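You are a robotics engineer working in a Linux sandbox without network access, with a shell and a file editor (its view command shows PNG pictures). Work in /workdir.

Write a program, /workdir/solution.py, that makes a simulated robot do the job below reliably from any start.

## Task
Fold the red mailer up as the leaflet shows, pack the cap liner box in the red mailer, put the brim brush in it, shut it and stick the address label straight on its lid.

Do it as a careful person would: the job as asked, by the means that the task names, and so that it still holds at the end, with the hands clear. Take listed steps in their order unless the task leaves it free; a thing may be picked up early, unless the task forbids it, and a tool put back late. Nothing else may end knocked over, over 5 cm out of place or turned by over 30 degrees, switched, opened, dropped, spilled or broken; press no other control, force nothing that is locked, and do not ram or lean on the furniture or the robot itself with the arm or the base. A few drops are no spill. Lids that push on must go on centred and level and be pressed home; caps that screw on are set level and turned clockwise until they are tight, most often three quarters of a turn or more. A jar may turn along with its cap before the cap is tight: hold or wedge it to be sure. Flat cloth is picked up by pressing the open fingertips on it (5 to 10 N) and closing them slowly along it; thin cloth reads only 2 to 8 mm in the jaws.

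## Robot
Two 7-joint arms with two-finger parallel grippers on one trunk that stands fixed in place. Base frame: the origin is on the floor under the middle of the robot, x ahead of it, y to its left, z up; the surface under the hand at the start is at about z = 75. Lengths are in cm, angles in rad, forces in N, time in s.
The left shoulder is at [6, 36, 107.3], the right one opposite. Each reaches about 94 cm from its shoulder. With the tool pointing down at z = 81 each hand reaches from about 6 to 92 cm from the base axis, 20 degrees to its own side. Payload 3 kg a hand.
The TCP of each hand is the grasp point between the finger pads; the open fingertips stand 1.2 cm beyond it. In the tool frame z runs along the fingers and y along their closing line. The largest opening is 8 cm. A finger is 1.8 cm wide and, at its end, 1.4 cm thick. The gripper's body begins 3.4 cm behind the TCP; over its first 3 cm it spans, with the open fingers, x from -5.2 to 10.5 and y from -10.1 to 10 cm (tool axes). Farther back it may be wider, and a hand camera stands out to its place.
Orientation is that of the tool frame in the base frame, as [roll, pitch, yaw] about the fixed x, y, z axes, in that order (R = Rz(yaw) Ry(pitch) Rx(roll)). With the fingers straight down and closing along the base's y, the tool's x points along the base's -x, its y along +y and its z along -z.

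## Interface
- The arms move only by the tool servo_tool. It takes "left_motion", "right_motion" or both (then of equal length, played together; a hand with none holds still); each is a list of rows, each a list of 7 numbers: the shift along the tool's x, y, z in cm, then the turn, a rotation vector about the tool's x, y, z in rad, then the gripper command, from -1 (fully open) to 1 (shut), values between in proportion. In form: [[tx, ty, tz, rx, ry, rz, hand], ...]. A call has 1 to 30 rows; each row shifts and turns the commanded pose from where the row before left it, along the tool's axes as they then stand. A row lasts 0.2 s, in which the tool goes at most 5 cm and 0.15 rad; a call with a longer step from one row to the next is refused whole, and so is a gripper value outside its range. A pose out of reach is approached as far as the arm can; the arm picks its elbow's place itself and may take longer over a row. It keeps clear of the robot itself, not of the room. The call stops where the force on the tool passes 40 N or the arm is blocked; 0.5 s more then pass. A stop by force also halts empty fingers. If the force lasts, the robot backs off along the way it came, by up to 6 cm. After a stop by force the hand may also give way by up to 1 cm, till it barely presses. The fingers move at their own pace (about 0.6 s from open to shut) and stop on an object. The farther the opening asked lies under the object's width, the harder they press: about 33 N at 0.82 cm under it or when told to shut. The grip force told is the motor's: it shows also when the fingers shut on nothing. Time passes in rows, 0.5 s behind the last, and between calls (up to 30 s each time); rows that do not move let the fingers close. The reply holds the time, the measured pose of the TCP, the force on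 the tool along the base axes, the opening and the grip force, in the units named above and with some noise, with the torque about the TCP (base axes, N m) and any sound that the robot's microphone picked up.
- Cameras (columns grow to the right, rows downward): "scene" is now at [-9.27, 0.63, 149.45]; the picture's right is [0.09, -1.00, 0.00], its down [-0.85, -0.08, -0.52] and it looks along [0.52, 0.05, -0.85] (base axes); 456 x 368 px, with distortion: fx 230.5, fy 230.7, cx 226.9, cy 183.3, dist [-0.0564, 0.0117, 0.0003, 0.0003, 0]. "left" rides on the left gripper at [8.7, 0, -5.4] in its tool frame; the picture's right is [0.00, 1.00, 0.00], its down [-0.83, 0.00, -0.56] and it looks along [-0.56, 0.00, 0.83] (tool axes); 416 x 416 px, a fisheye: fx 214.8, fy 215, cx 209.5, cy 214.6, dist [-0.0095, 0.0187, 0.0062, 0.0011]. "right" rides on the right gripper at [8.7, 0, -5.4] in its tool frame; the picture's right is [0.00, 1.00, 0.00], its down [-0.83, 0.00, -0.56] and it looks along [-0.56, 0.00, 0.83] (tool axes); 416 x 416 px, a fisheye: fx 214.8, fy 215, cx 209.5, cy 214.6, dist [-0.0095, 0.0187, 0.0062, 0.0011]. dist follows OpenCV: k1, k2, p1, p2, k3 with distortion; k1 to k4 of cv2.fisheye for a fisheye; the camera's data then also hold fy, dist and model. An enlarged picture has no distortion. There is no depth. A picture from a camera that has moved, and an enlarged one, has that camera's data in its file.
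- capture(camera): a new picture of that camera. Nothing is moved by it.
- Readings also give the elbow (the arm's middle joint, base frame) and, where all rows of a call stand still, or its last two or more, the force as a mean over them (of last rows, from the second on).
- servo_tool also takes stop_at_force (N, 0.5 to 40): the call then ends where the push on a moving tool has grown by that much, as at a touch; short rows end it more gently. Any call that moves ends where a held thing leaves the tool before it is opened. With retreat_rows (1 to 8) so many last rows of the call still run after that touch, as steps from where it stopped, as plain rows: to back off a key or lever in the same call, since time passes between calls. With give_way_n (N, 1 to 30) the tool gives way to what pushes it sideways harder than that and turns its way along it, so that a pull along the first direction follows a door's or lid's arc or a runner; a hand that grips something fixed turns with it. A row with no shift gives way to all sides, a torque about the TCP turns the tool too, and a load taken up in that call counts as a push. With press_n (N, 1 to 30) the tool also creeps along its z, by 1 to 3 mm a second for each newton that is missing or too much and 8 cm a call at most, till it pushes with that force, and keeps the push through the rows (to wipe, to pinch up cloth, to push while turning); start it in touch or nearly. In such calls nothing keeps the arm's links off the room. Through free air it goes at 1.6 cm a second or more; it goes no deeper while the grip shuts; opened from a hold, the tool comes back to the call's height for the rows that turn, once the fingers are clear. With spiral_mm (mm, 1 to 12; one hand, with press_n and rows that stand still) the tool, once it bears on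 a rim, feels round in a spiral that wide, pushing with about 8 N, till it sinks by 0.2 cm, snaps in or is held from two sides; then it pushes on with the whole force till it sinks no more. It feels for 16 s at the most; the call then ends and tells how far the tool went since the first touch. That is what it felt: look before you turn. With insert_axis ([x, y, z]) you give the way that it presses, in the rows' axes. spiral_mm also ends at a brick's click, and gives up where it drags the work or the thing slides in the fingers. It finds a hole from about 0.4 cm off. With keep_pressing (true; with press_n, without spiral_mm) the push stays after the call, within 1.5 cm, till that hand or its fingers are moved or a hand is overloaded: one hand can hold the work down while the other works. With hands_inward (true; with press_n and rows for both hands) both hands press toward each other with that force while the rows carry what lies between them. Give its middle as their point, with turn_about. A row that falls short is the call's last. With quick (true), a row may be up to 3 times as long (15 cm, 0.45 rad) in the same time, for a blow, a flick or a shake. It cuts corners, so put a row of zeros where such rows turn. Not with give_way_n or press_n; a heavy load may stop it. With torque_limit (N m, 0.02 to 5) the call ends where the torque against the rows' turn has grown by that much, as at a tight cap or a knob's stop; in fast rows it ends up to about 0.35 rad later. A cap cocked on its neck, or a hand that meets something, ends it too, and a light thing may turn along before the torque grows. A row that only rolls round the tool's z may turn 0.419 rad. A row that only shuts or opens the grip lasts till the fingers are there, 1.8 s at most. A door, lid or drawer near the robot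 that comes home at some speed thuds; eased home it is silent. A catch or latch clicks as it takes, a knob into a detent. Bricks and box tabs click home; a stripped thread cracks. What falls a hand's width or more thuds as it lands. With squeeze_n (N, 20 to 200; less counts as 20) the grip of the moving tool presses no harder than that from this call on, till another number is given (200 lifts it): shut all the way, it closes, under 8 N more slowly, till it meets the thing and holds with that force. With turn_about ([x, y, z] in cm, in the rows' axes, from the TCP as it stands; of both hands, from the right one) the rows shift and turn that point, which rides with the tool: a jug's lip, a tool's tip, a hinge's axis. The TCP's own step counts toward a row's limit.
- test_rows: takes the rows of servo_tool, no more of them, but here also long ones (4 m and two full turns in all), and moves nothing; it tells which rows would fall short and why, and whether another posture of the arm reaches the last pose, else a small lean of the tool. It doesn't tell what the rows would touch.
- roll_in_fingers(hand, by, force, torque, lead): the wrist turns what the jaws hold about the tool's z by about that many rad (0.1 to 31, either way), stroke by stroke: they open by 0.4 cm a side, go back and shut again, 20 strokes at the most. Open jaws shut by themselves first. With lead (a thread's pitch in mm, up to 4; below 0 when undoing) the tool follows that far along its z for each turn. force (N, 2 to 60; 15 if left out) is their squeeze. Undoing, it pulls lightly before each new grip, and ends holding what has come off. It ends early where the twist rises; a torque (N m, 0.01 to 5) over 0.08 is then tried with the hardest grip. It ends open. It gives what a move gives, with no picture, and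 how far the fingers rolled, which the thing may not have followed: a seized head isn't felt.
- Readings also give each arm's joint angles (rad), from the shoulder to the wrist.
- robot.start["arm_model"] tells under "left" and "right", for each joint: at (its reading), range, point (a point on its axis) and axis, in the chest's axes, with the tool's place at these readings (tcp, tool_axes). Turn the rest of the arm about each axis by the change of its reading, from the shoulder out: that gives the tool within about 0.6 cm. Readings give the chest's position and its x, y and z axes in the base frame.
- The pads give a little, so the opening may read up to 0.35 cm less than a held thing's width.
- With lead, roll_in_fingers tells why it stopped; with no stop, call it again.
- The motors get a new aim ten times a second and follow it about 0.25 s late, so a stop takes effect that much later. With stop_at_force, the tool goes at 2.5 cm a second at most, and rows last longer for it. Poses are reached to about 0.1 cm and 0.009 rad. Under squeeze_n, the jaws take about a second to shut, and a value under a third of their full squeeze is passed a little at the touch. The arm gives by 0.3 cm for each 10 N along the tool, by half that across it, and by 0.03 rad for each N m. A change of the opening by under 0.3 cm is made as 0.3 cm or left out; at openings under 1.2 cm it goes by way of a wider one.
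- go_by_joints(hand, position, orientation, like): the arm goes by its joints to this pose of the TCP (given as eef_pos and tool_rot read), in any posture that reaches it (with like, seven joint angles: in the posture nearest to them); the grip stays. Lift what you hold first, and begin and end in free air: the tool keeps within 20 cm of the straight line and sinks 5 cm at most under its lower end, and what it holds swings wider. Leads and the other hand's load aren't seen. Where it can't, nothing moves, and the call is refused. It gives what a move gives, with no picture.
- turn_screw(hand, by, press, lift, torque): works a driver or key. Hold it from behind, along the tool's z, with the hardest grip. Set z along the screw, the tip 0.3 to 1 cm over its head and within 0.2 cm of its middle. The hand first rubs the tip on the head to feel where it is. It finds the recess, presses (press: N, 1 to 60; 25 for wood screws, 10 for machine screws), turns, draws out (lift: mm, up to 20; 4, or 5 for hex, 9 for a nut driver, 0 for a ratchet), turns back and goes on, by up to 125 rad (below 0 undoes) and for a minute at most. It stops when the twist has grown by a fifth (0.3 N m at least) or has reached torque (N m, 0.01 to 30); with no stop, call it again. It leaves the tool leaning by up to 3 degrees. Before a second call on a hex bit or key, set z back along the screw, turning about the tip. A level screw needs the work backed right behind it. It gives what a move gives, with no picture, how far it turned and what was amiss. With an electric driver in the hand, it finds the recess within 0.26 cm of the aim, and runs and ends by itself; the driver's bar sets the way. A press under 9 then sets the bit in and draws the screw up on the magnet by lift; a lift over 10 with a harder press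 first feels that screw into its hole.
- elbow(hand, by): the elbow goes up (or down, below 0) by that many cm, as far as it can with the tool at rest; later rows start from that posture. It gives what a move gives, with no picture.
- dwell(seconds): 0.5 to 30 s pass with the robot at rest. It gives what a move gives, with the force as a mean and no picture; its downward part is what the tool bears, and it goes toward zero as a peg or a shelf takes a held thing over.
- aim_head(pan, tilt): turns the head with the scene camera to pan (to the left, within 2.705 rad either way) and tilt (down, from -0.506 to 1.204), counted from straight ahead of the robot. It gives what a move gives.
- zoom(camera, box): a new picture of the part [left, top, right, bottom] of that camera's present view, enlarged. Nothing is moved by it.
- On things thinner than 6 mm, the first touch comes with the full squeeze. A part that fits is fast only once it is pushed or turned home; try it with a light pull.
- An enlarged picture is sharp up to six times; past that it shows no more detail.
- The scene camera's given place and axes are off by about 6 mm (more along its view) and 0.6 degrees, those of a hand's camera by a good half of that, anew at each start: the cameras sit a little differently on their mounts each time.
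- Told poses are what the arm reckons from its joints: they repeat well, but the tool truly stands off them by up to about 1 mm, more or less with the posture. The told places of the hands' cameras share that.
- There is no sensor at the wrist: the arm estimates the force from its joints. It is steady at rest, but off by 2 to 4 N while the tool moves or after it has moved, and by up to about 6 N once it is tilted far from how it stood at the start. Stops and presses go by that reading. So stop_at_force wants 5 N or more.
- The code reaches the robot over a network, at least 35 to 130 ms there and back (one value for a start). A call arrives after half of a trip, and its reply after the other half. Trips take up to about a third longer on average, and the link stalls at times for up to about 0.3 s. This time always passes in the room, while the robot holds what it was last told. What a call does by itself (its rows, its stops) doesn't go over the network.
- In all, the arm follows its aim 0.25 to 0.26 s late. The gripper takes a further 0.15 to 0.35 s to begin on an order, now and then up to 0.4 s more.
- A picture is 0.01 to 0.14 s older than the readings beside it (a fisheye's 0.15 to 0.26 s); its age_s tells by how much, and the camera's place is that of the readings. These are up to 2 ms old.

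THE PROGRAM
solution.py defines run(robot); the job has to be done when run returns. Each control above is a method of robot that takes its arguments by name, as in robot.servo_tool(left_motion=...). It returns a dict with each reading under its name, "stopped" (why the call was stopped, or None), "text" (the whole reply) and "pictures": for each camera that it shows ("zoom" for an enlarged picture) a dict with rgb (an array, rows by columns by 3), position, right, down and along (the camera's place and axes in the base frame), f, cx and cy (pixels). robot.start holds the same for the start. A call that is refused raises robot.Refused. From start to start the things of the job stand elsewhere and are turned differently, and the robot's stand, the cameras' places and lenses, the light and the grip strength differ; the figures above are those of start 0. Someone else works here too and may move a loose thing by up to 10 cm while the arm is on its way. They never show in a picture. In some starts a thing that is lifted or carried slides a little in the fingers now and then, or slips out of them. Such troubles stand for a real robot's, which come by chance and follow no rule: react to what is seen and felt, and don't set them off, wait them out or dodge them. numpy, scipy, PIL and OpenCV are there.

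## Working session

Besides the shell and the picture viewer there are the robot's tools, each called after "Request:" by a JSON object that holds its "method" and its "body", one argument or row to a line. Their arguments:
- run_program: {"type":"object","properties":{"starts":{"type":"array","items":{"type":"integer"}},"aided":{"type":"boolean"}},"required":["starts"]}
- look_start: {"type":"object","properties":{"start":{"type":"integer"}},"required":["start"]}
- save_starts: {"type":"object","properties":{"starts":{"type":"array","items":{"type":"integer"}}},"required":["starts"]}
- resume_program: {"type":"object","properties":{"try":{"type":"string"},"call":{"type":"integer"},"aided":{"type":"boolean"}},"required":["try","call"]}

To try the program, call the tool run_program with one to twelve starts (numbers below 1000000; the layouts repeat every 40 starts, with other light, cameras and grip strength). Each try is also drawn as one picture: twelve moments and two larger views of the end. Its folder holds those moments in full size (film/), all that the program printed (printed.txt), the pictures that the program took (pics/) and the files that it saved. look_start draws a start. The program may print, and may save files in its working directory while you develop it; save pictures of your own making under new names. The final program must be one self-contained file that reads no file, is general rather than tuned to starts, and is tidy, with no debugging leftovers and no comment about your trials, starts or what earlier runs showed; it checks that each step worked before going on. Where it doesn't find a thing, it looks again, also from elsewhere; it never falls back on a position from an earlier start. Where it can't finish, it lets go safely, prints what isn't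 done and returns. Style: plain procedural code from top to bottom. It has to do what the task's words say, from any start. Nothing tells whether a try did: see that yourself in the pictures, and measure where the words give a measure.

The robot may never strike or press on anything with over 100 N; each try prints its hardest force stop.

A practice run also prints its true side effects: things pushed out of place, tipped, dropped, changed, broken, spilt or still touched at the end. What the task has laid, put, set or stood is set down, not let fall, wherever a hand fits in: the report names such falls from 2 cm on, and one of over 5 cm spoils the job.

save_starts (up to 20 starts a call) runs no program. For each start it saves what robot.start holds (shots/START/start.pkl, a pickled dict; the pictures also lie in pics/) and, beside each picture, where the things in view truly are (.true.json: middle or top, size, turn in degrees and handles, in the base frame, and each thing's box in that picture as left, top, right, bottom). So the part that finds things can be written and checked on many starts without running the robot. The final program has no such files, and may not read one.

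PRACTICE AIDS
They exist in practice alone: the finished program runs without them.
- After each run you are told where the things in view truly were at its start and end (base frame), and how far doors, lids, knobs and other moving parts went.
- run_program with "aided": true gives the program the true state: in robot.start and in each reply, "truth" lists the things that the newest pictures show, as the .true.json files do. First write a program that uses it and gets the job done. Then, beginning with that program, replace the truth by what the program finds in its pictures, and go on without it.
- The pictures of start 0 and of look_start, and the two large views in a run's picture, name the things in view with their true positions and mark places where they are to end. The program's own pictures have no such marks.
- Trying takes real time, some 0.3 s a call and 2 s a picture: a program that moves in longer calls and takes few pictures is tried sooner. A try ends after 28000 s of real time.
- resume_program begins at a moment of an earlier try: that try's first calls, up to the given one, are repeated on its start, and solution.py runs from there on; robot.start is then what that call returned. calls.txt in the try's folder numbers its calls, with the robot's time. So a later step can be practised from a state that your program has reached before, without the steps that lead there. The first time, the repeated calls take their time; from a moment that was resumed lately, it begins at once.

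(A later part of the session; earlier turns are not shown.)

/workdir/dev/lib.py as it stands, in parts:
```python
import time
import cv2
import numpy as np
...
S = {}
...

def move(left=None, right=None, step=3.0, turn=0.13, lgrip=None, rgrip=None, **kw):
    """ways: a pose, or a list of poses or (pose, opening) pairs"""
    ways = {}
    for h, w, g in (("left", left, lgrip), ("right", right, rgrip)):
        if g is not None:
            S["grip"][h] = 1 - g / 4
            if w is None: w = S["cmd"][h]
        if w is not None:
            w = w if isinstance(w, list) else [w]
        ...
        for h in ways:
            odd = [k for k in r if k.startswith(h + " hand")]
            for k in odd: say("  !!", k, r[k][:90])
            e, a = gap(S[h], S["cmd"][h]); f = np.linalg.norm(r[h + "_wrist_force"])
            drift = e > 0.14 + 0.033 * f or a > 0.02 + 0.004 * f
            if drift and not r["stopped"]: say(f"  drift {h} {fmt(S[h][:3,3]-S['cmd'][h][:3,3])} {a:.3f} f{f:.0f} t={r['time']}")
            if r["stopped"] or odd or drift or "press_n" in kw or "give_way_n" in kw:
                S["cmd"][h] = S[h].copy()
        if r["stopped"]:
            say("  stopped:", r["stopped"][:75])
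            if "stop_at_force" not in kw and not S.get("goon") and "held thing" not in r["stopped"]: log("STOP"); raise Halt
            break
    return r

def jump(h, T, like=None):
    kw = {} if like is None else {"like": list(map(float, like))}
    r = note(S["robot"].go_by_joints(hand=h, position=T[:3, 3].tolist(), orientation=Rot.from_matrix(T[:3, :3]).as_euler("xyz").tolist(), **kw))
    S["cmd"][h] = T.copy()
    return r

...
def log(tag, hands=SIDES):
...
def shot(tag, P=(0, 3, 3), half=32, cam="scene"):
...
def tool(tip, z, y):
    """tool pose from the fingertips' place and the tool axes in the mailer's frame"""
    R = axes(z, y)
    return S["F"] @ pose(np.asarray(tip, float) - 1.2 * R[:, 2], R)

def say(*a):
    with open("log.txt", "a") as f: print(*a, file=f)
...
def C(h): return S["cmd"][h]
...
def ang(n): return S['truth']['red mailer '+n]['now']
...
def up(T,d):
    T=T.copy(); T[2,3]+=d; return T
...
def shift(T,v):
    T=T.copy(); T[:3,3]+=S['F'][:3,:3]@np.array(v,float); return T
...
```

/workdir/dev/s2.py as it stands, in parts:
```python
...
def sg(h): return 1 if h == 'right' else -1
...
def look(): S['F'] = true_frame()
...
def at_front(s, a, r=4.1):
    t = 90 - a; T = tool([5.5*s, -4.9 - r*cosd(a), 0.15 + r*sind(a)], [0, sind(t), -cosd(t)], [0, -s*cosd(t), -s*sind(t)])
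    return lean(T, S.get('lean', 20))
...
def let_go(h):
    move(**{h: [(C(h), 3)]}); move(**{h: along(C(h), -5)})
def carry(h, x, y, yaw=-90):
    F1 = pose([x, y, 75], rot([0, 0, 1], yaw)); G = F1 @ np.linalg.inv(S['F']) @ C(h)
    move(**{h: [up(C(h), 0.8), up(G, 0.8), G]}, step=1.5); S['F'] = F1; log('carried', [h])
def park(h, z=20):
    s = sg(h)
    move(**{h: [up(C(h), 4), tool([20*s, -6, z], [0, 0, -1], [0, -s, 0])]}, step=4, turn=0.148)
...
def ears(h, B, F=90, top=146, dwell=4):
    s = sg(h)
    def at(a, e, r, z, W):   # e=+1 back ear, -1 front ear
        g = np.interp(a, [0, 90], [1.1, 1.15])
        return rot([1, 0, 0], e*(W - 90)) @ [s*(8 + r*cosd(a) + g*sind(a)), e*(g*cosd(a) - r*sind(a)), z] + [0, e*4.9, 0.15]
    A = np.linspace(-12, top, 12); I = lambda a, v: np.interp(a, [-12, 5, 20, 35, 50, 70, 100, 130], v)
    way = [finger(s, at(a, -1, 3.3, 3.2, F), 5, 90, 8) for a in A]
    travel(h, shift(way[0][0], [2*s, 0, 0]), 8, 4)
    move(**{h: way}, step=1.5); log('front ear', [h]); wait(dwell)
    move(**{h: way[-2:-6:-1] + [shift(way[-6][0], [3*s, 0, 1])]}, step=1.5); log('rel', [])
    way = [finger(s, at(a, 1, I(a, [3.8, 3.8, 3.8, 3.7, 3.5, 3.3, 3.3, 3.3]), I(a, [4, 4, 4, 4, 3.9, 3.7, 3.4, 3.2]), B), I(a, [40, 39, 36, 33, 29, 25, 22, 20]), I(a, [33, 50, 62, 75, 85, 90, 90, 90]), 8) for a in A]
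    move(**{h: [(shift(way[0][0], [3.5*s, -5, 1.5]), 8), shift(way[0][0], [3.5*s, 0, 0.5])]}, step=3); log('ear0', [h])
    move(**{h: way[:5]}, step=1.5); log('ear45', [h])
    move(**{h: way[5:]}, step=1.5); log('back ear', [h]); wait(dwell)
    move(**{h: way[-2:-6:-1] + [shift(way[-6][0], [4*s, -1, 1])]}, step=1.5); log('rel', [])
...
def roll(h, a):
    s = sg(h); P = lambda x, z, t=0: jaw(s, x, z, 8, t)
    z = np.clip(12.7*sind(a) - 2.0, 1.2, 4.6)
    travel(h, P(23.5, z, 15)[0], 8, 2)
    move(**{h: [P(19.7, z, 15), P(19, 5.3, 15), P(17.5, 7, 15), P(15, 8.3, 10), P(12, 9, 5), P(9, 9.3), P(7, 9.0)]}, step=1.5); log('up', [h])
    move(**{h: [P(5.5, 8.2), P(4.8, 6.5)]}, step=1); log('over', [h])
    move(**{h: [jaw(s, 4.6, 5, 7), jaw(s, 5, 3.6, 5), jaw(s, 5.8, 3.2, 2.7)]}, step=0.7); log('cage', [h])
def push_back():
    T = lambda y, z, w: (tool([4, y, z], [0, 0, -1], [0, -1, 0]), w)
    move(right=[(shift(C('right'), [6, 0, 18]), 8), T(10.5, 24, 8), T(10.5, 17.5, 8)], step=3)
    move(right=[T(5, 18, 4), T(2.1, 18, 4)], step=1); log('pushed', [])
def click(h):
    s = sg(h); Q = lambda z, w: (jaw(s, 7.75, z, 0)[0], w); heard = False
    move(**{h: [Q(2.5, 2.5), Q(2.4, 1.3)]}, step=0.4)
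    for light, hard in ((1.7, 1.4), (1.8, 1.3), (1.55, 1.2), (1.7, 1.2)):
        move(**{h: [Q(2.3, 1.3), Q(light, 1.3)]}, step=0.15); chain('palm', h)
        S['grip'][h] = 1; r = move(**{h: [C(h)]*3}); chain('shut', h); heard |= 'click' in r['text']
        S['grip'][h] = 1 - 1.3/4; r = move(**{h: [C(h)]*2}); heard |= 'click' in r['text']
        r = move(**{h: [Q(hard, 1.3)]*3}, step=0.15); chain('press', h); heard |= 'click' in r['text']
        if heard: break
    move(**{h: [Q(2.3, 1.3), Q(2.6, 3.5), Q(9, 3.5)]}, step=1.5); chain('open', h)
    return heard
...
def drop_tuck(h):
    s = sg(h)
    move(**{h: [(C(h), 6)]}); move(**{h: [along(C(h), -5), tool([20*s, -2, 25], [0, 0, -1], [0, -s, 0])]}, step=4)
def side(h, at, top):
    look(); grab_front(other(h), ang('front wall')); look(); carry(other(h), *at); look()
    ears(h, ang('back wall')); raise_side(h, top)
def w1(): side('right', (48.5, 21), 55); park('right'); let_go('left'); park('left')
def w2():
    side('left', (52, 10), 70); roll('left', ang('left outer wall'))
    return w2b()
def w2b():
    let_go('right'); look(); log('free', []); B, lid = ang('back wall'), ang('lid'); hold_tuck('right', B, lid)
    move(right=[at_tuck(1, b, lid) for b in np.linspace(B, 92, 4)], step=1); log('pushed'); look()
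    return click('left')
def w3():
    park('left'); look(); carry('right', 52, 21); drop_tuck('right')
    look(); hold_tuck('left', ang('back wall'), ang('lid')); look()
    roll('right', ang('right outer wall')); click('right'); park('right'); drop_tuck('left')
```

View /workdir/runs/050_start12/film.png

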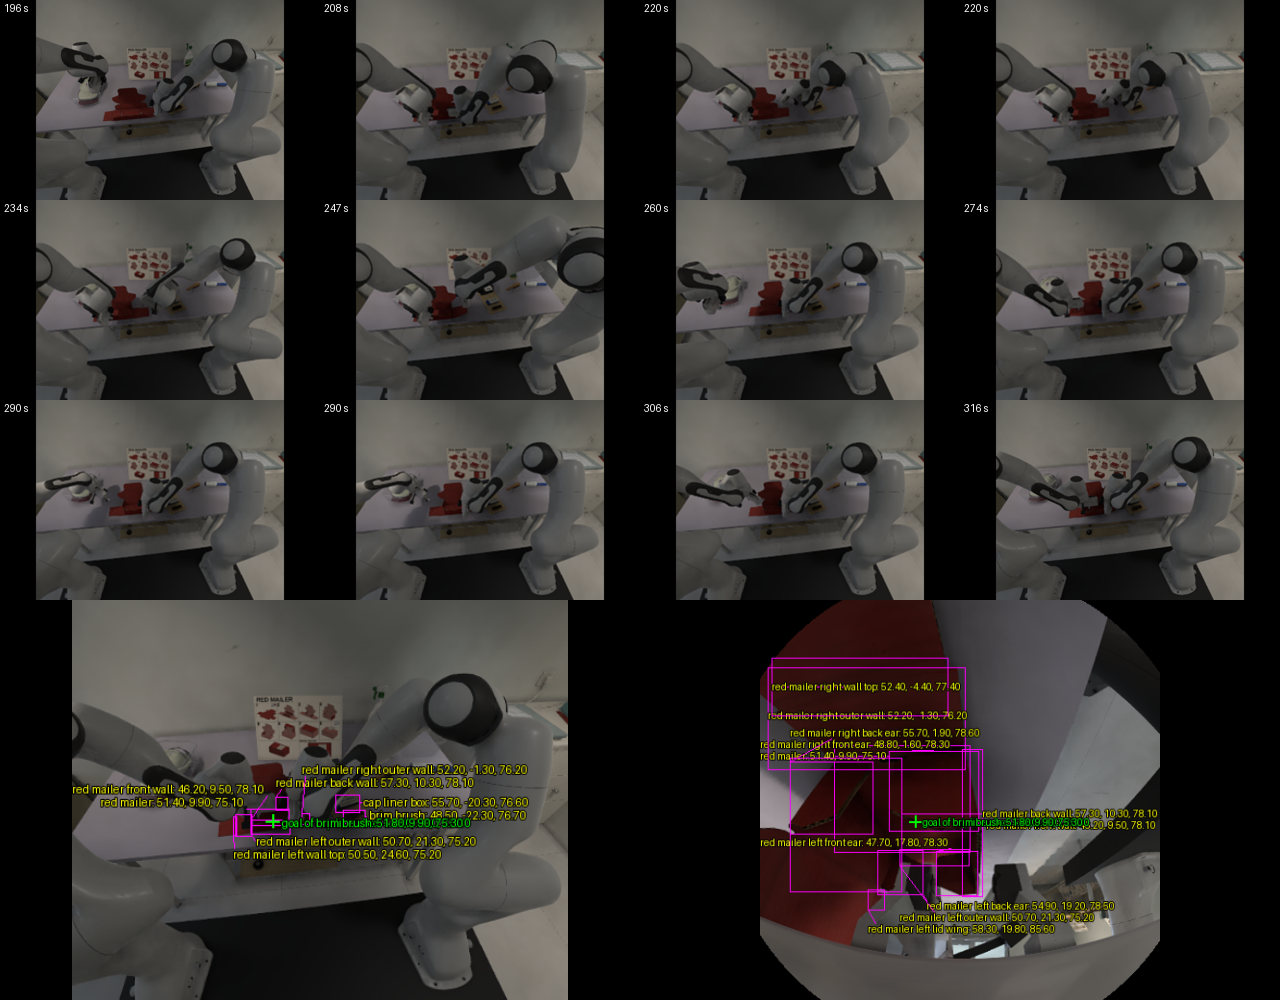

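```bash
cd /workdir/dev; python3 - <<'EOF'
s=open('s2.py').read()
s=s.replace("[3.5*s, -5, 1.5]), 8), shift(way[0][0], [3.5*s, 0, 0.5])","[2.6*s, -5, 1.5]), 8), shift(way[0][0], [2.6*s, 0, 0.5])")
s=s.replace("side('left', (52, 10), 70)","side('left', (52, 6), 70)")
s+='''def ang(n): return S['truth'].get('red mailer '+n, {'now': 6})['now']
'''
open('s2.py','w').write(s)
EOF
cat > e11.py <<'EOF'
def main():
    look(); w1(); ok = w2(); shot('w2')
    if ok: w3(); shot('w3')
EOF
./mk s2.py e11.py
cat > /workdir/last <<'EOF'
#!/bin/bash
# last [from-tag]
d=$(ls -d /workdir/runs/* | tail -1); echo $d; if [ -n "$1" ]; then tail -n $1 $d/log.txt; else cat $d/log.txt; fi; cp $d/shots.jpg /workdir/shots.jpg 2>/dev/null; tail -1 $d/calls.txt | cut -c1-40; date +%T
EOF
```

```text
(no output)
```

Request:
{"method": "resume_program", "body": {
  "try": "039_start12",
  "call": 50,
  "aided": true
}}

```text
start 12: the program ran to its end; ended at 200 s after 3 calls; force stops 1, the hardest at 40 N; side effects: none; picture: runs/051_start12/film.png
truly, at the start (base frame, cm): red mailer middle [54.5, 14.4, 75.1], turned -91.0 degrees; cap liner box middle [55.7, -20.3, 76.6], turned -74.0 degrees; red mailer inside top [54.9, 14.4, 75.3], turned -91.0 degrees; brim brush middle [48.5, -22.3, 76.7], turned -74.0 degrees; address label middle [66.3, -17.4, 83.3], turned -74.0 degrees; label feeder middle [70.2, -16.3, 79.5], turned -74.0 degrees; parcel board middle [61.0, -18.8, 75.4], turned -74.0 degrees; red mailer left front ear middle [46.9, 24.7, 75.1], turned to -0.0 degrees (shut 90.0, open 0.0); red mailer front wall middle [46.6, 14.6, 75.1], turned to 0.0 degrees (shut 90.0, open 0.0); cap brush middle [70.9, -42.8, 76.6], turned -62.0 degrees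; red mailer left outer wall middle [54.8, 25.8, 75.1], turned to -0.0 degrees (shut 90.0, open 0.0); red mailer left wall top middle [54.8, 29.2, 75.1], turned to -0.0 degrees (shut 90.0, open 0.0); red mailer left inner wall middle [54.9, 32.5, 75.1], turned to -0.0 degrees (shut 90.0, open 0.0); red mailer left back ear middle [62.5, 24.4, 75.1], turned to 0.0 degrees (shut 90.0, open 0.0); red mailer right front ear middle [46.5, 4.4, 75.1], turned to -0.0 degrees (shut 90.0, open 0.0); red mailer back wall middle [62.5, 14.2, 75.1], turned to -0.0 degrees (shut 90.0, open 0.0)
truly, at the end (base frame, cm): red mailer middle [48.0, 13.7, 75.1], turned -90.0 degrees; red mailer inside top [48.4, 13.7, 75.3], turned -90.0 degrees; brim brush middle [48.5, -22.3, 76.7], turned -74.0 degrees; address label middle [66.3, -17.4, 83.3], turned -74.0 degrees; red mailer right inner wall middle [48.1, -4.4, 75.2], turned to 0.2 degrees (shut 90.0, open 0.0); red mailer left front ear middle [42.7, 23.8, 78.0], turned to -1.1 degrees (shut 90.0, open 0.0); red mailer right wall top middle [48.0, -1.1, 75.2], turned to -0.2 degrees (shut 90.0, open 0.0); red mailer front wall middle [42.7, 13.7, 78.1], turned to 82.8 degrees (shut 90.0, open 0.0); red mailer right outer wall middle [48.0, 2.3, 75.2], turned to 0.0 degrees (shut 90.0, open 0.0); red mailer right front ear middle [42.7, 3.5, 78.0], turned to -1.1 degrees (shut 90.0, open 0.0); red mailer left outer wall middle [48.0, 25.1, 75.2], turned to 0.1 degrees (shut 90.0, open 0.0); red mailer right back ear middle [53.5, 3.6, 78.0], turned to -1.1 degrees (shut 90.0, open 0.0); red mailer left wall top middle [47.9, 28.5, 75.2], turned to 0.0 degrees (shut 90.0, open 0.0); red mailer left back ear middle [53.4, 23.8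, 78.0], turned to -1.1 degrees (shut 90.0, open 0.0); red mailer back wall middle [53.4, 13.7, 78.2], turned to 79.7 degrees (shut 90.0, open 0.0); red mailer right lid wing middle [54.4, 4.3, 85.9], turned to 0.1 degrees (shut 90.0, open 0.0)
truly, parts that move: red mailer left front ear turns from 90 (shut) to 0 (open) degrees: -0 at the start, -1.1 to -0 on the way, -1.1 at the end; red mailer front wall turns from 90 (shut) to 0 (open) degrees: 0 at the start, 0 to 82.8 on the way, 82.8 at the end; red mailer left outer wall turns from 90 (shut) to 0 (open) degrees: -0 at the start, -0 to 0.1 on the way, 0.1 at the end; red mailer left wall top turns from 90 (shut) to 0 (open) degrees: -0 at the start, -0 to -0 on the way, 0 at the end; red mailer left inner wall turns from 90 (shut) to 0 (open) degrees: -0 at the start, -0 to -0 on the way, -0 at the end; red mailer left back ear turns from 90 (shut) to 0 (open) degrees: 0 at the start, -1.1 to 0 on the way, -1.1 at the end; red mailer right front ear turns from 90 (shut) to 0 (open) degrees: -0 at the start, -1.1 to -0 on the way, -1.1 at the end; red mailer back wall turns from 90 (shut) to 0 (open) degrees: -0 at the start, -0 to 80.5 on the way, 79.7 at the end
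```

```bash
/workdir/last | awk '/\[up\]/{p=1} p||/drift|stopp/' | sed -E 's/ (LFe|RFe|LBe|RBe)=(8[0-9]|90)//g'
```

```text
  stopped: stopped in row 1 (left hand): the force on the tool passed its limit at 40 
```

```bash
cd /workdir/runs; cat 051*/log.txt; tail -4 051*/calls.txt | cut -c1-250; grep -n "^5[1-3] " 049*/calls.txt | cut -c1-250; head -3 049*/log.txt
```

```text
  stopped: stopped in row 1 (left hand): the force on the tool passed its limit at 40 
[STOP] t=200.4 L tip[-5.48, -5.36, 4.25] f[-0.0, -0.4, 1.3] w0.39 R tip[17.45, -0.15, 2.77] f[-0.7, -0.9, -1.4] w6.99 @[48.0, 13.7, 75.1] -90.0 t0 F=83 B=80 LFe=-1 RFe=-1 LBe=-1 RBe=-1
50 195.6 s zoom
51 198.3 s servo_tool
52 199.2 s servo_tool
53 200.4 s servo_tool
51:51 198.3 s servo_tool
52:52 199.4 s servo_tool
53:53 201.0 s servo_tool
[grab] t=202.4 L tip[-5.42, -4.8, 4.21] f[-0.3, -2.2, 6.2] w0.3 @[48.1, 13.6, 75.1] -90.0 t0 F=90 B=79 LFe=-1 RFe=-1 LBe=-1 RBe=-1
[carried] t=204.3 L tip[-5.52, -5.13, 4.18] f[1.1, -1.3, 4.9] w0.3 @[48.3, 21.1, 75.1] -90.0 t0 F=90 B=79 lid=6 LFe=-1 LBe=-1
[front ear] t=210.9 R tip[10.55, -2.07, 3.49] f[3.6, 1.3, -0.3] w7.98 @[48.4, 21.1, 75.1] -90.0 t0 F=90 B=78 LFe=-1 RFe=151 LBe=-1 RBe=-1
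```

```bash
cd /workdir/dev; python3 - <<'EOF'
s=open('lib.py').read()
old=s[s.index("        if r[\"stopped\"]:\n            say(\"  stopped:\""):s.index("def jump")]
new='''        if r["stopped"]:
            say("  stopped:", r["stopped"][:75], r["time"])
            if "stop_at_force" in kw or S.get("goon"): break
            if again == 0: log("STOP"); raise Halt
            k = re.search(r"row (\\d+)", r["stopped"]); k = i + (int(k.group(1)) - 1 if k else 0)
            r2 = move(**{h: [(p, 4*(1 - g)) for p, g in track[h][k:]] for h in ways}, step=step, turn=turn, again=again - 1, **kw)
            r2["text"] += r["text"]
            return r2
    return r

'''
s=s.replace(old,new).replace("lgrip=None, rgrip=None, **kw","lgrip=None, rgrip=None, again=1, **kw").replace("import time\n","import time, re\n")
open('lib.py','w').write(s)
EOF
./mk s2.py e11.py
```

```text
(no output)
```

Request:
{"method": "resume_program", "body": {
  "try": "039_start12",
  "call": 50,
  "aided": true
}}

```text
start 12: the program ran to its end; ended at 364 s after 76 calls; force stops 3, the hardest at 44 N; side effects: parcel flap is still touched; picture: runs/052_start12/film.png
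truly, at the start (base frame, cm): red mailer middle [54.5, 14.4, 75.1], turned -91.0 degrees; cap liner box middle [55.7, -20.3, 76.6], turned -74.0 degrees; red mailer inside top [54.9, 14.4, 75.3], turned -91.0 degrees; brim brush middle [48.5, -22.3, 76.7], turned -74.0 degrees; address label middle [66.3, -17.4, 83.3], turned -74.0 degrees; label feeder middle [70.2, -16.3, 79.5], turned -74.0 degrees; parcel board middle [61.0, -18.8, 75.4], turned -74.0 degrees; red mailer left front ear middle [46.9, 24.7, 75.1], turned to -0.0 degrees (shut 90.0, open 0.0); red mailer front wall middle [46.6, 14.6, 75.1], turned to 0.0 degrees (shut 90.0, open 0.0); cap brush middle [70.9, -42.8, 76.6], turned -62.0 degrees; red mailer left outer wall middle [54.8, 25.8, 75.1], turned to -0.0 degrees (shut 90.0, open 0.0); red mailer left wall top middle [54.8, 29.2, 75.1], turned to -0.0 degrees (shut 90.0, open 0.0); red mailer left inner wall middle [54.9, 32.5, 75.1], turned to -0.0 degrees (shut 90.0, open 0.0); red mailer left back ear middle [62.5, 24.4, 75.1], turned to 0.0 degrees (shut 90.0, open 0.0); red mailer right front ear middle [46.5, 4.4, 75.1], turned to -0.0 degrees (shut 90.0, open 0.0); red mailer back wall middle [62.5, 14.2, 75.1], turned to -0.0 degrees (shut 90.0, open 0.0)
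truly, at the end (base frame, cm): red mailer middle [50.5, 6.3, 75.2], turned -92.0 degrees; cap liner box middle [55.7, -20.3, 76.6], turned -74.0 degrees; red mailer inside top [50.9, 6.3, 75.4], turned -92.0 degrees; brim brush middle [48.5, -22.3, 76.7], turned -74.0 degrees; address label middle [66.3, -17.4, 83.3], turned -74.0 degrees; red mailer left inner wall middle [50.9, 15.5, 81.7], turned to 64.7 degrees (shut 90.0, open 0.0); red mailer tuck flap middle [55.5, 6.0, 93.3], turned to 3.7 degrees (shut 90.0, open 0.0); red mailer left lid wing middle [56.6, 15.4, 86.0], turned to -0.2 degrees (shut 90.0, open 0.0); red mailer left wall top middle [51.0, 18.4, 80.4], turned to 44.9 degrees (shut 90.0, open 0.0); red mailer left front ear middle [47.7, 14.6, 78.4], turned to 86.5 degrees (shut 90.0, open 0.0); red mailer left back ear middle [54.2, 14.4, 78.5], turned to 83.4 degrees (shut 90.0, open 0.0); red mailer left outer wall middle [50.9, 16.6, 77.7], turned to 51.4 degrees (shut 90.0, open 0.0); red mailer lid middle [56.2, 6.0, 85.9], turned to 15.3 degrees (shut 90.0, open 0.0); red mailer right lid wing middle [55.9, -3.4, 85.8], turned to 0.1 degrees (shut 90.0, open 0.0); red mailer front wall middle [45.3, 6.5, 78.2], turned to 82.9 degrees (shut 90.0, open 0.0); red mailer back wall middle [56.0, 6.1, 78.2], turned to 78.9 degrees (shut 90.0, open 0.0)
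truly, parts that move: red mailer left front ear turns from 90 (shut) to 0 (open) degrees: -0 at the start, -1.1 to 150.1 on the way, 86.5 at the end; red mailer front wall turns from 90 (shut) to 0 (open) degrees: 0 at the start, 0 to 91.2 on the way, 82.9 at the end; red mailer left outer wall turns from 90 (shut) to 0 (open) degrees: -0 at the start, -0 to 90.5 on the way, 51.4 at the end; red mailer left wall top turns from 90 (shut) to 0 (open) degrees: -0 at the start, -0 to 77.9 on the way, 44.9 at the end; red mailer left inner wall turns from 90 (shut) to 0 (open) degrees: -0 at the start, -0 to 111.2 on the way, 64.7 at the end; red mailer left back ear turns from 90 (shut) to 0 (open) degrees: 0 at the start, -1.1 to 147.5 on the way, 83.4 at the end; red mailer right front ear turns from 90 (shut) to 0 (open) degrees: -0 at the start, -1.1 to 151.2 on the way, 86.6 at the end; red mailer back wall turns from 90 (shut) to 0 (open) degrees: -0 at the start, -0 to 80.5 on the way, 78.9 at the end
```

```bash
/workdir/last | awk '/\[up\]/{p=1} p||/drift|stopp|STOP/' | sed -E 's/ (LFe|RFe|LBe|RBe)=(8[0-9]|90)//g'
```

```text
  stopped: stopped in row 1 (left hand): the force on the tool passed its limit at 40  200.4
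  drift right [0.02, 0.06, 0.21] 0.006 f1 t=263.3
  drift left [0.02, -0.17, -0.0] 0.003 f1 t=304.8
[up] t=310.5 L tip[-11.14, -1.15, 9.0] f[-2.5, 1.0, 0.2] w7.91 @[52.1, 5.9, 75.2] -90.0 t0 F=90 B=69 Lo=90 Lt=35 Li=12 Ro=21 Rt=1
[over] t=311.9 L tip[-8.91, -1.17, 6.59] f[-0.4, 0.7, 2.6] w7.94 @[52.1, 5.9, 75.1] -90.0 t0 F=90 B=69 Lo=90 Lt=75 Li=14 Ro=21 Rt=1
[cage] t=313.9 L tip[-7.23, -1.22, 3.23] f[0.7, -0.0, 1.7] w2.76 @[52.0, 6.1, 75.1] -90.0 t0 F=90 B=69 Lo=89 Lt=76 Li=76 Ro=21 Rt=1
[free] t=316.0 @[52.0, 6.0, 75.2] -90.0 t0 F=84 B=69 Lo=88 Lt=77 Li=75 Ro=21 Rt=1
  drift right [-0.02, -0.03, -0.22] 0.006 f2 t=319.0
[tuck] t=320.5 R tip[4.3, 10.54, 17.88] f[3.2, 1.2, 0.9] w0.3 @[52.0, 6.0, 75.2] -90.0 t0 F=83 B=69 lid=5 tuck=0 Lo=88 Lt=78 Li=74
[pushed] t=323.1 L tip[-7.23, -1.23, 3.27] f[-0.6, -1.1, 0.7] w2.76 R tip[4.35, 3.21, 18.7] f[2.5, 3.3, -0.5] w0.3 @[51.7, 6.0, 75.4] -91.0 t3 F=83 B=71 lid=30 tuck=-6 Lo=89 Lt=75 Li=78
[palm] t=326.5 [89.5, 70.0, 104.2] end[7.08, 0.48] tip[-7.81, -1.07, 2.11] f[-3.0, -1.0, 10.0] w1.38 F83.3 B71.5
[shut] t=328.1 [89.9, 68.8, 111.2] end[7.7, 0.45] tip[-7.77, -1.12, 2.06] f[-2.0, -3.0, 8.0] w0.92 F83.3 B71.3
  drift left [0.03, 0.07, 0.45] 0.016 f2 t=330.4
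[press] t=332.6 [89.9, 70.2, 106.6] end[7.35, 0.45] tip[-7.74, -1.1, 1.98] f[-5.0, -1.0, 29.0] w1.22 F83.2 B71.2
[palm] t=335.2 [89.7, 70.4, 107.2] end[7.44, 0.44] tip[-7.73, -1.2, 2.02] f[-2.0, -3.0, 16.0] w1.2 F83.2 B71.0
[shut] t=336.6 [89.8, 70.2, 109.9] end[7.7, 0.44] tip[-7.76, -1.18, 2.03] f[-3.0, 0.0, 14.0] w0.94 F83.2 B70.9
  drift left [-0.07, 0.0, 0.31] 0.003 f2 t=339.0
  stopped: stopped in row 8 (left hand): the force on the tool passed its limit at 41  341.0
[press] t=342.6 [89.7, 70.6, 106.8] end[7.42, 0.44] tip[-7.65, -1.12, 1.99] f[-2.0, -1.0, 20.0] w1.2 F83.2 B70.9
[palm] t=345.6 [89.9, 70.0, 107.2] end[7.4, 0.45] tip[-7.74, -1.17, 2.02] f[-2.0, -3.0, 13.0] w1.2 F83.2 B70.8
[shut] t=347.0 [89.9, 70.3, 109.7] end[7.69, 0.44] tip[-7.78, -1.14, 2.03] f[-3.0, -2.0, 15.0] w0.94 F83.2 B70.7
  drift left [0.01, 0.02, 0.51] 0.011 f1 t=348.9
[press] t=351.0 [89.7, 70.6, 106.4] end[7.37, 0.45] tip[-7.7, -1.16, 2.01] f[-5.0, -6.0, 34.0] w1.22 F83.1 B70.8
[palm] t=354.0 [89.7, 70.6, 106.4] end[7.37, 0.45] tip[-7.71, -1.17, 2.02] f[-2.0, -6.0, 21.0] w1.2 F83.1 B70.8
[shut] t=355.6 [89.7, 70.6, 107.1] end[7.45, 0.44] tip[-7.75, -1.17, 2.01] f[-2.0, -4.0, 21.0] w1.13 F83.1 B70.7
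  drift left [0.0, -0.02, 0.37] 0.004 f2 t=357.6
  stopped: stopped in row 7 (left hand): the force on the tool passed its limit at 44  359.4
[press] t=361.4 [89.6, 70.5, 105.9] end[7.31, 0.45] tip[-7.67, -1.08, 1.99] f[-2.0, 1.0, 26.0] w1.2 F83.1 B70.7
[open] t=363.4 [51.4, 44.9, 64.7] end[6.34, 7.56] tip[-7.81, -1.33, 8.89] f[2.0, -2.0, 0.0] w3.5 F82.9 B78.9
   shot w2: @[50.5, 6.3, 75.2] -92.0 t0 F=83 B=79 lid=15 tuck=4 Lo=51 Lt=45 Li=65
126 363.6 s zoom
07:03:47
```

```bash
cd /workdir/runs; cut -c1-220 041*/log.txt | head -8; tail -12 041*/solution.py | cut -c1-260; echo; cut -c1-200 040*/log.txt | head -5; grep -h "pushed\|cage\|down\]" 04[3-7]*/log.txt | cut -c1-230
```

```text
[cage] t=252.6 L tip[-7.54, -1.22, 3.19] f[1.8, 0.4, 0.5] w3.66 R tip[5.0, -4.91, 4.12] f[0.1, -0.6, 1.7] w0.3 @[51.9, 13.7, 75.1] -90.0 t0 F=90 B=70 LFe=89 RFe=-1 LBe=88 RBe=-1 Lo=88 Lt=69 Li=82 Ro=1
[free] t=255.3 L tip[-7.59, -1.22, 3.2] f[0.8, -0.5, -0.2] w3.61 R tip[7.17, -4.92, 8.56] f[0.5, 0.2, -3.3] w2.99 @[51.9, 14.4, 75.1] -90.0 t0 F=85 B=70 LFe=89 RFe=-1 LBe=88 RBe=-1 Lo=87 Lt=67 Li=77
[over tuck] t=259.3 L tip[-7.57, -1.21, 3.12] f[0.3, 0.9, 0.7] w3.61 R tip[4.0, 10.53, 17.35] f[2.0, 0.6, -1.1] w7.98 @[51.9, 14.4, 75.2] -90.0 t0 F=85 B=70 lid=6 tuck=1 LFe=89 LBe=88 RBe=-1 Lo=87 Lt=67 Li=78
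[y7] t=260.7 L tip[-7.56, -1.21, 3.12] f[0.6, 1.2, 0.3] w3.61 R tip[4.06, 6.95, 17.86] f[0.1, -0.5, -2.0] w5.98 @[51.9, 14.4, 75.2] -90.0 t0 F=85 B=71 lid=7 tuck=1 LFe=89 LBe=88 RBe=-1 Lo=87 Lt=66 Li=78
[y5] t=262.1 L tip[-7.57, -1.21, 3.13] f[0.7, 0.8, 0.0] w3.61 R tip[4.09, 5.02, 17.86] f[2.4, 1.4, -1.0] w4.0 @[51.8, 14.4, 75.1] -90.0 t0 F=85 B=78 lid=8 tuck=1 LFe=89 LBe=89 RBe=-1 Lo=88 Lt=66 Li=78
[y4] t=262.9 L tip[-7.57, -1.21, 3.14] f[0.9, 0.6, 0.1] w3.61 R tip[4.07, 4.08, 17.84] f[-0.1, -0.3, -2.9] w4.0 @[51.8, 14.4, 75.2] -90.0 t0 F=85 B=81 lid=7 tuck=1 LFe=89 LBe=89 RBe=-1 Lo=87 Lt=66 Li=78
  drift right [0.01, -0.06, -0.22] 0.004 f3 t=263.7
[y3] t=263.7 L tip[-7.57, -1.2, 3.14] f[0.9, 0.8, -0.1] w3.61 R tip[4.06, 3.01, 17.78] f[0.0, 0.1, -2.6] w4.0 @[51.8, 14.4, 75.1] -90.0 t0 F=84 B=85 lid=7 tuck=1 LFe=89 LBe=89 RBe=-1 Lo=87 Lt=67 Li=78
    S['F']=true_frame(); h='left'; s=-1; P = lambda x, z, w: jaw(s, x, z, w); S['goon']=1
    move(left=[P(5.8, 3.2, 3.6)], step=0.5); log('cage')
    let_go('right'); log('free')
    T = lambda y, z, w, t=0: (tool([4, y, z], [0, sind(t), -cosd(t)], [0, -cosd(t), -sind(t)]), w)
    move(right=[(shift(C('right'), [6, 0, 18]), 8), T(10.5, 24, 8), T(10.5, 17.5, 8)], step=3); log('over tuck')
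    for y,w in ((7,6),(5,4),(4,4),(3,4),(2,4),(1,4)):
        move(right=[T(y, 18, w)], step=1); log(f'y{y}')
        if ang('back wall')>90: break
    shot('pushed')
    for x,z,w in ((6.4,2.9,2.5),(6.4,2.2,2.5),(6.4,1.8,2.5),(6.9,1.8,1.8),(7.3,1.8,1.3),(7.3,1.5,1.3),(7.3,1.2,1.3),(7.55,1.2,0.9)):
        move(left=[P(x,z,w)]*2, step=0.3); log(f'x{x} z{z}', [h])
    move(left=[P(7.3,3,1.5)]); log('o',[h]); move(left=[P(6,3,4)]); log('open',[h]); shot('open')

[cage] t=158.4 L tip[-7.54, -1.06, 3.14] f[0.5, 0.3, 1.0] w3.73 R tip[17.43, -0.05, 0.58] f[5.3, -3.7, 20.1] w6.99 @[47.9, 13.6, 75.2] -90.0 t0 F=83 LFe=-1 RFe=-1 LBe=1
  stopped: stopped in row 1 (right hand): the force on the tool passed its limit at 40
[free] t=161.0 L tip[-7.54, -1.03, 3.12] f[-0.6, 0.6, -0.1] w3.73 R tip[19.1, 0.04, 5.34] f[2.6, 0.6, -1.9] w3.01 @[47.9, 13.7, 75.2] -91.0 t0 F=83 B=39 LFe=-1 RFe=-1 LBe=1
[over tuck] t=165.4 L tip[-7.55, -1.04, 3.13] f[0.7, 0.2, 0.9] w3.73 R tip[4.01, 10.47, 17.5] f[1.9, -0.7, -1.1] w8.0 @[47.9, 13.7, 75.2] -91.0 t0 F=83 B=39 LFe=-1 LBe=1
[y7] t=166.7 L tip[-7.54, -1.03, 3.12] f[0.3, 0.5, 0.5] w3.73 R tip[4.09, 6.99, 17.97] f[1.2, 1.7, -2.7] w6.0 @[47.9, 13.7, 75.2] -91.0 t0 F=83 B=39 LFe=-1 LBe=1
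[down] t=304.5 L tip[-7.57, -1.37, 2.96] f[2.0, 1.4, 1.8] w2.71 @[51.7, 14.1, 75.2] -91.0 t0 F=75 B=72 lid=6 tuck=1 LFe=89 LBe=89 Lo=89 Lt=71 Li=85
[pushed] t=307.0 L tip[-7.58, -1.41, 2.87] f[2.9, -0.5, 0.9] w2.71 R tip[3.43, 3.66, 18.81] f[0.7, 2.9, -1.9] w0.3 @[50.2, 14.1, 75.4] -90.0 t1 F=75 B=73 lid=20 tuck=2 LFe=89 LBe=89 Lo=89 Lt=65 Li=92
```

```bash
cd /workdir/dev; python3 - <<'EOF'
s=open('s2.py').read()
i=s.index("def push_back():"); j=s.index("def click(h)")
s=s[:i]+'''def push_back(h):
    s = sg(h); T = lambda y, z, w: (tool([4.5*s, y, z], [0, 0, -1], [0, -s, 0]), w)
    A = C(h); move(**{h: [(shift(up(A, 100 - A[2, 3]), [0, 3, 0]), 8), T(10.5, 24, 8), T(10.5, 17.5, 8)]}, step=4, turn=0.148)
    move(**{h: [T(5, 18, 4), T(2.6, 18, 4)]}, step=1.5); log('pushed', [])
    move(**{h: [T(6.5, 18, 8), T(6.5, 24, 8), (tool([20*s, 0, 22], [0, 0, -1], [0, -s, 0]), 8)]}, step=3); log('left it', [])
'''+s[j:]
s=s.replace("roll('left', ang('left outer wall'))\n    return w2b()","push_back('left'); roll('left', ang('left outer wall'))\n    move(right=[up(at_front(1, 86), -0.2)])\n    return click('left')")
s=s.replace("for light, hard in ((1.7, 1.4), (1.8, 1.3), (1.55, 1.2), (1.7, 1.2)):","for light, hard in ((1.7, 1.4), (1.8, 1.35)):")
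s=s.replace("park('left'); look(); carry('right', 52, 21); drop_tuck('right')","park('left'); look(); carry('right', 52, 21); let_go('right'); park('right')")
open('s2.py','w').write(s)
EOF
./mk s2.py e11.py
```

```text
(no output)
```

Request:
{"method": "resume_program", "body": {
  "try": "039_start12",
  "call": 50,
  "aided": true
}}

```text
start 12: the program ran to its end; ended at 340 s after 65 calls; force stops 1, the hardest at 40 N; side effects: parcel front is still touched; picture: runs/053_start12/film.png
truly, at the start (base frame, cm): red mailer middle [54.5, 14.4, 75.1], turned -91.0 degrees; cap liner box middle [55.7, -20.3, 76.6], turned -74.0 degrees; red mailer inside top [54.9, 14.4, 75.3], turned -91.0 degrees; brim brush middle [48.5, -22.3, 76.7], turned -74.0 degrees; address label middle [66.3, -17.4, 83.3], turned -74.0 degrees; label feeder middle [70.2, -16.3, 79.5], turned -74.0 degrees; parcel board middle [61.0, -18.8, 75.4], turned -74.0 degrees; red mailer left front ear middle [46.9, 24.7, 75.1], turned to -0.0 degrees (shut 90.0, open 0.0); red mailer front wall middle [46.6, 14.6, 75.1], turned to 0.0 degrees (shut 90.0, open 0.0); cap brush middle [70.9, -42.8, 76.6], turned -62.0 degrees; red mailer left outer wall middle [54.8, 25.8, 75.1], turned to -0.0 degrees (shut 90.0, open 0.0); red mailer left wall top middle [54.8, 29.2, 75.1], turned to -0.0 degrees (shut 90.0, open 0.0); red mailer left inner wall middle [54.9, 32.5, 75.1], turned to -0.0 degrees (shut 90.0, open 0.0); red mailer left back ear middle [62.5, 24.4, 75.1], turned to 0.0 degrees (shut 90.0, open 0.0); red mailer right front ear middle [46.5, 4.4, 75.1], turned to -0.0 degrees (shut 90.0, open 0.0); red mailer back wall middle [62.5, 14.2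, 75.1], turned to -0.0 degrees (shut 90.0, open 0.0)
truly, at the end (base frame, cm): red mailer middle [52.0, 6.0, 75.2], turned -90.0 degrees; red mailer inside top [52.4, 6.0, 75.3], turned -90.0 degrees; brim brush middle [48.5, -22.3, 76.7], turned -74.0 degrees; address label middle [66.3, -17.4, 83.3], turned -74.0 degrees; red mailer left inner wall middle [52.0, 15.4, 81.8], turned to 65.8 degrees (shut 90.0, open 0.0); red mailer right front ear middle [49.1, -2.0, 78.2], turned to 87.6 degrees (shut 90.0, open 0.0); red mailer front wall middle [46.9, 6.0, 78.2], turned to 85.8 degrees (shut 90.0, open 0.0); red mailer left wall top middle [52.0, 18.1, 80.3], turned to 39.3 degrees (shut 90.0, open 0.0); red mailer left front ear middle [49.1, 14.1, 78.2], turned to 87.5 degrees (shut 90.0, open 0.0); red mailer left lid wing middle [58.4, 15.5, 85.9], turned to 0.2 degrees (shut 90.0, open 0.0); red mailer left outer wall middle [52.0, 16.3, 77.6], turned to 51.8 degrees (shut 90.0, open 0.0); red mailer left back ear middle [55.4, 14.3, 78.4], turned to 82.4 degrees (shut 90.0, open 0.0); red mailer right outer wall middle [52.1, -5.2, 76.2], turned to 20.5 degrees (shut 90.0, open 0.0); red mailer right back ear middle [55.4, -2.2, 78.4], turned to 82.0 degrees (shut 90.0, open 0.0); red mailer right wall top middle [52.1, -8.3, 77.4], turned to 1.2 degrees (shut 90.0, open 0.0); red mailer lid middle [58.4, 6.0, 85.9], turned to 5.9 degrees (shut 90.0, open 0.0)
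truly, parts that move: red mailer left front ear turns from 90 (shut) to 0 (open) degrees: -0 at the start, -1.1 to 152 on the way, 87.5 at the end; red mailer front wall turns from 90 (shut) to 0 (open) degrees: 0 at the start, 0 to 91.9 on the way, 85.8 at the end; red mailer left outer wall turns from 90 (shut) to 0 (open) degrees: -0 at the start, -0 to 90.5 on the way, 51.8 at the end; red mailer left wall top turns from 90 (shut) to 0 (open) degrees: -0 at the start, -0 to 69.9 on the way, 39.3 at the end; red mailer left inner wall turns from 90 (shut) to 0 (open) degrees: -0 at the start, -0 to 113.4 on the way, 65.8 at the end; red mailer left back ear turns from 90 (shut) to 0 (open) degrees: 0 at the start, -1.1 to 146.1 on the way, 82.4 at the end; red mailer right front ear turns from 90 (shut) to 0 (open) degrees: -0 at the start, -1.1 to 152.2 on the way, 87.6 at the end; red mailer back wall turns from 90 (shut) to 0 (open) degrees: -0 at the start, -0 to 83.9 on the way, 79.8 at the end
```

```bash
/workdir/last | awk '/\[pushed\]/{p=1} p||/drift|stopp|STOP/' | sed -E 's/ (LFe|RFe|LBe|RBe)=(8[0-9]|90)//g'
```

```text
  stopped: stopped in row 1 (left hand): the force on the tool passed its limit at 40  200.4
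  drift right [0.01, 0.13, 0.2] 0.003 f3 t=295.6
[pushed] t=306.5 @[52.0, 6.1, 75.2] -90.0 t0 F=90 B=84 lid=10 tuck=2 Ro=21 Rt=1 Ri=1
[left it] t=309.1 @[52.0, 6.1, 75.2] -90.0 t0 F=90 B=80 lid=6 Ro=21 Rt=1 Ri=1
[up] t=317.2 L tip[-11.07, -1.23, 8.99] f[-1.2, 0.0, 1.1] w7.94 @[52.1, 6.0, 75.2] -90.0 t0 F=90 B=79 Lo=90 Lt=35 Li=12 Ro=21 Rt=1
[over] t=318.6 L tip[-8.78, -1.22, 6.59] f[-0.5, 0.2, 4.1] w7.96 @[52.1, 6.0, 75.1] -90.0 t0 F=90 B=79 Lo=90 Lt=67 Li=24 Ro=21 Rt=1
[cage] t=320.8 L tip[-7.14, -1.21, 3.27] f[-0.3, 0.0, 0.6] w2.78 @[52.0, 6.1, 75.2] -90.0 t0 F=90 B=79 Lo=90 Lt=64 Li=86 Ro=21 Rt=1
[palm] t=325.0 [89.8, 65.2, 109.7] end[7.18, 0.52] tip[-7.78, -1.21, 2.06] f[-1.0, -1.0, 8.0] w1.31 F86.0 B79.0
[shut] t=326.9 [90.3, 66.5, 113.4] end[7.69, 0.47] tip[-7.9, -1.14, 2.02] f[-6.0, -1.0, 10.0] w0.92 F86.0 B79.3
[press] t=329.7 [90.5, 69.1, 106.8] end[7.26, 0.46] tip[-7.75, -1.14, 1.99] f[-3.0, -3.0, 15.0] w1.33 F86.0 B79.5
[palm] t=332.3 [89.8, 64.9, 109.9] end[7.17, 0.52] tip[-7.73, -1.17, 2.06] f[0.0, 1.0, 4.0] w1.31 F85.9 B79.7
[shut] t=334.4 [90.3, 67.3, 112.7] end[7.7, 0.47] tip[-7.83, -1.16, 2.04] f[-3.0, 0.0, 6.0] w0.92 F85.9 B79.7
  drift left [0.01, 0.05, 0.27] 0.005 f3 t=336.3
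[press] t=338.2 [90.4, 69.9, 105.9] end[7.25, 0.45] tip[-7.7, -1.16, 2.0] f[-4.0, -4.0, 21.0] w1.33 F85.8 B79.8
[open] t=340.2 [51.8, 39.3, 65.8] end[6.52, 8.0] tip[-7.72, -1.22, 8.86] f[1.0, -0.0, 0.0] w3.52 F85.8 B79.8
   shot w2: @[52.0, 6.0, 75.2] -90.0 t0 F=86 lid=6 Lo=52 Lt=39 Li=66 Ro=20 Rt=1
115 340.4 s zoom
07:14:41
```

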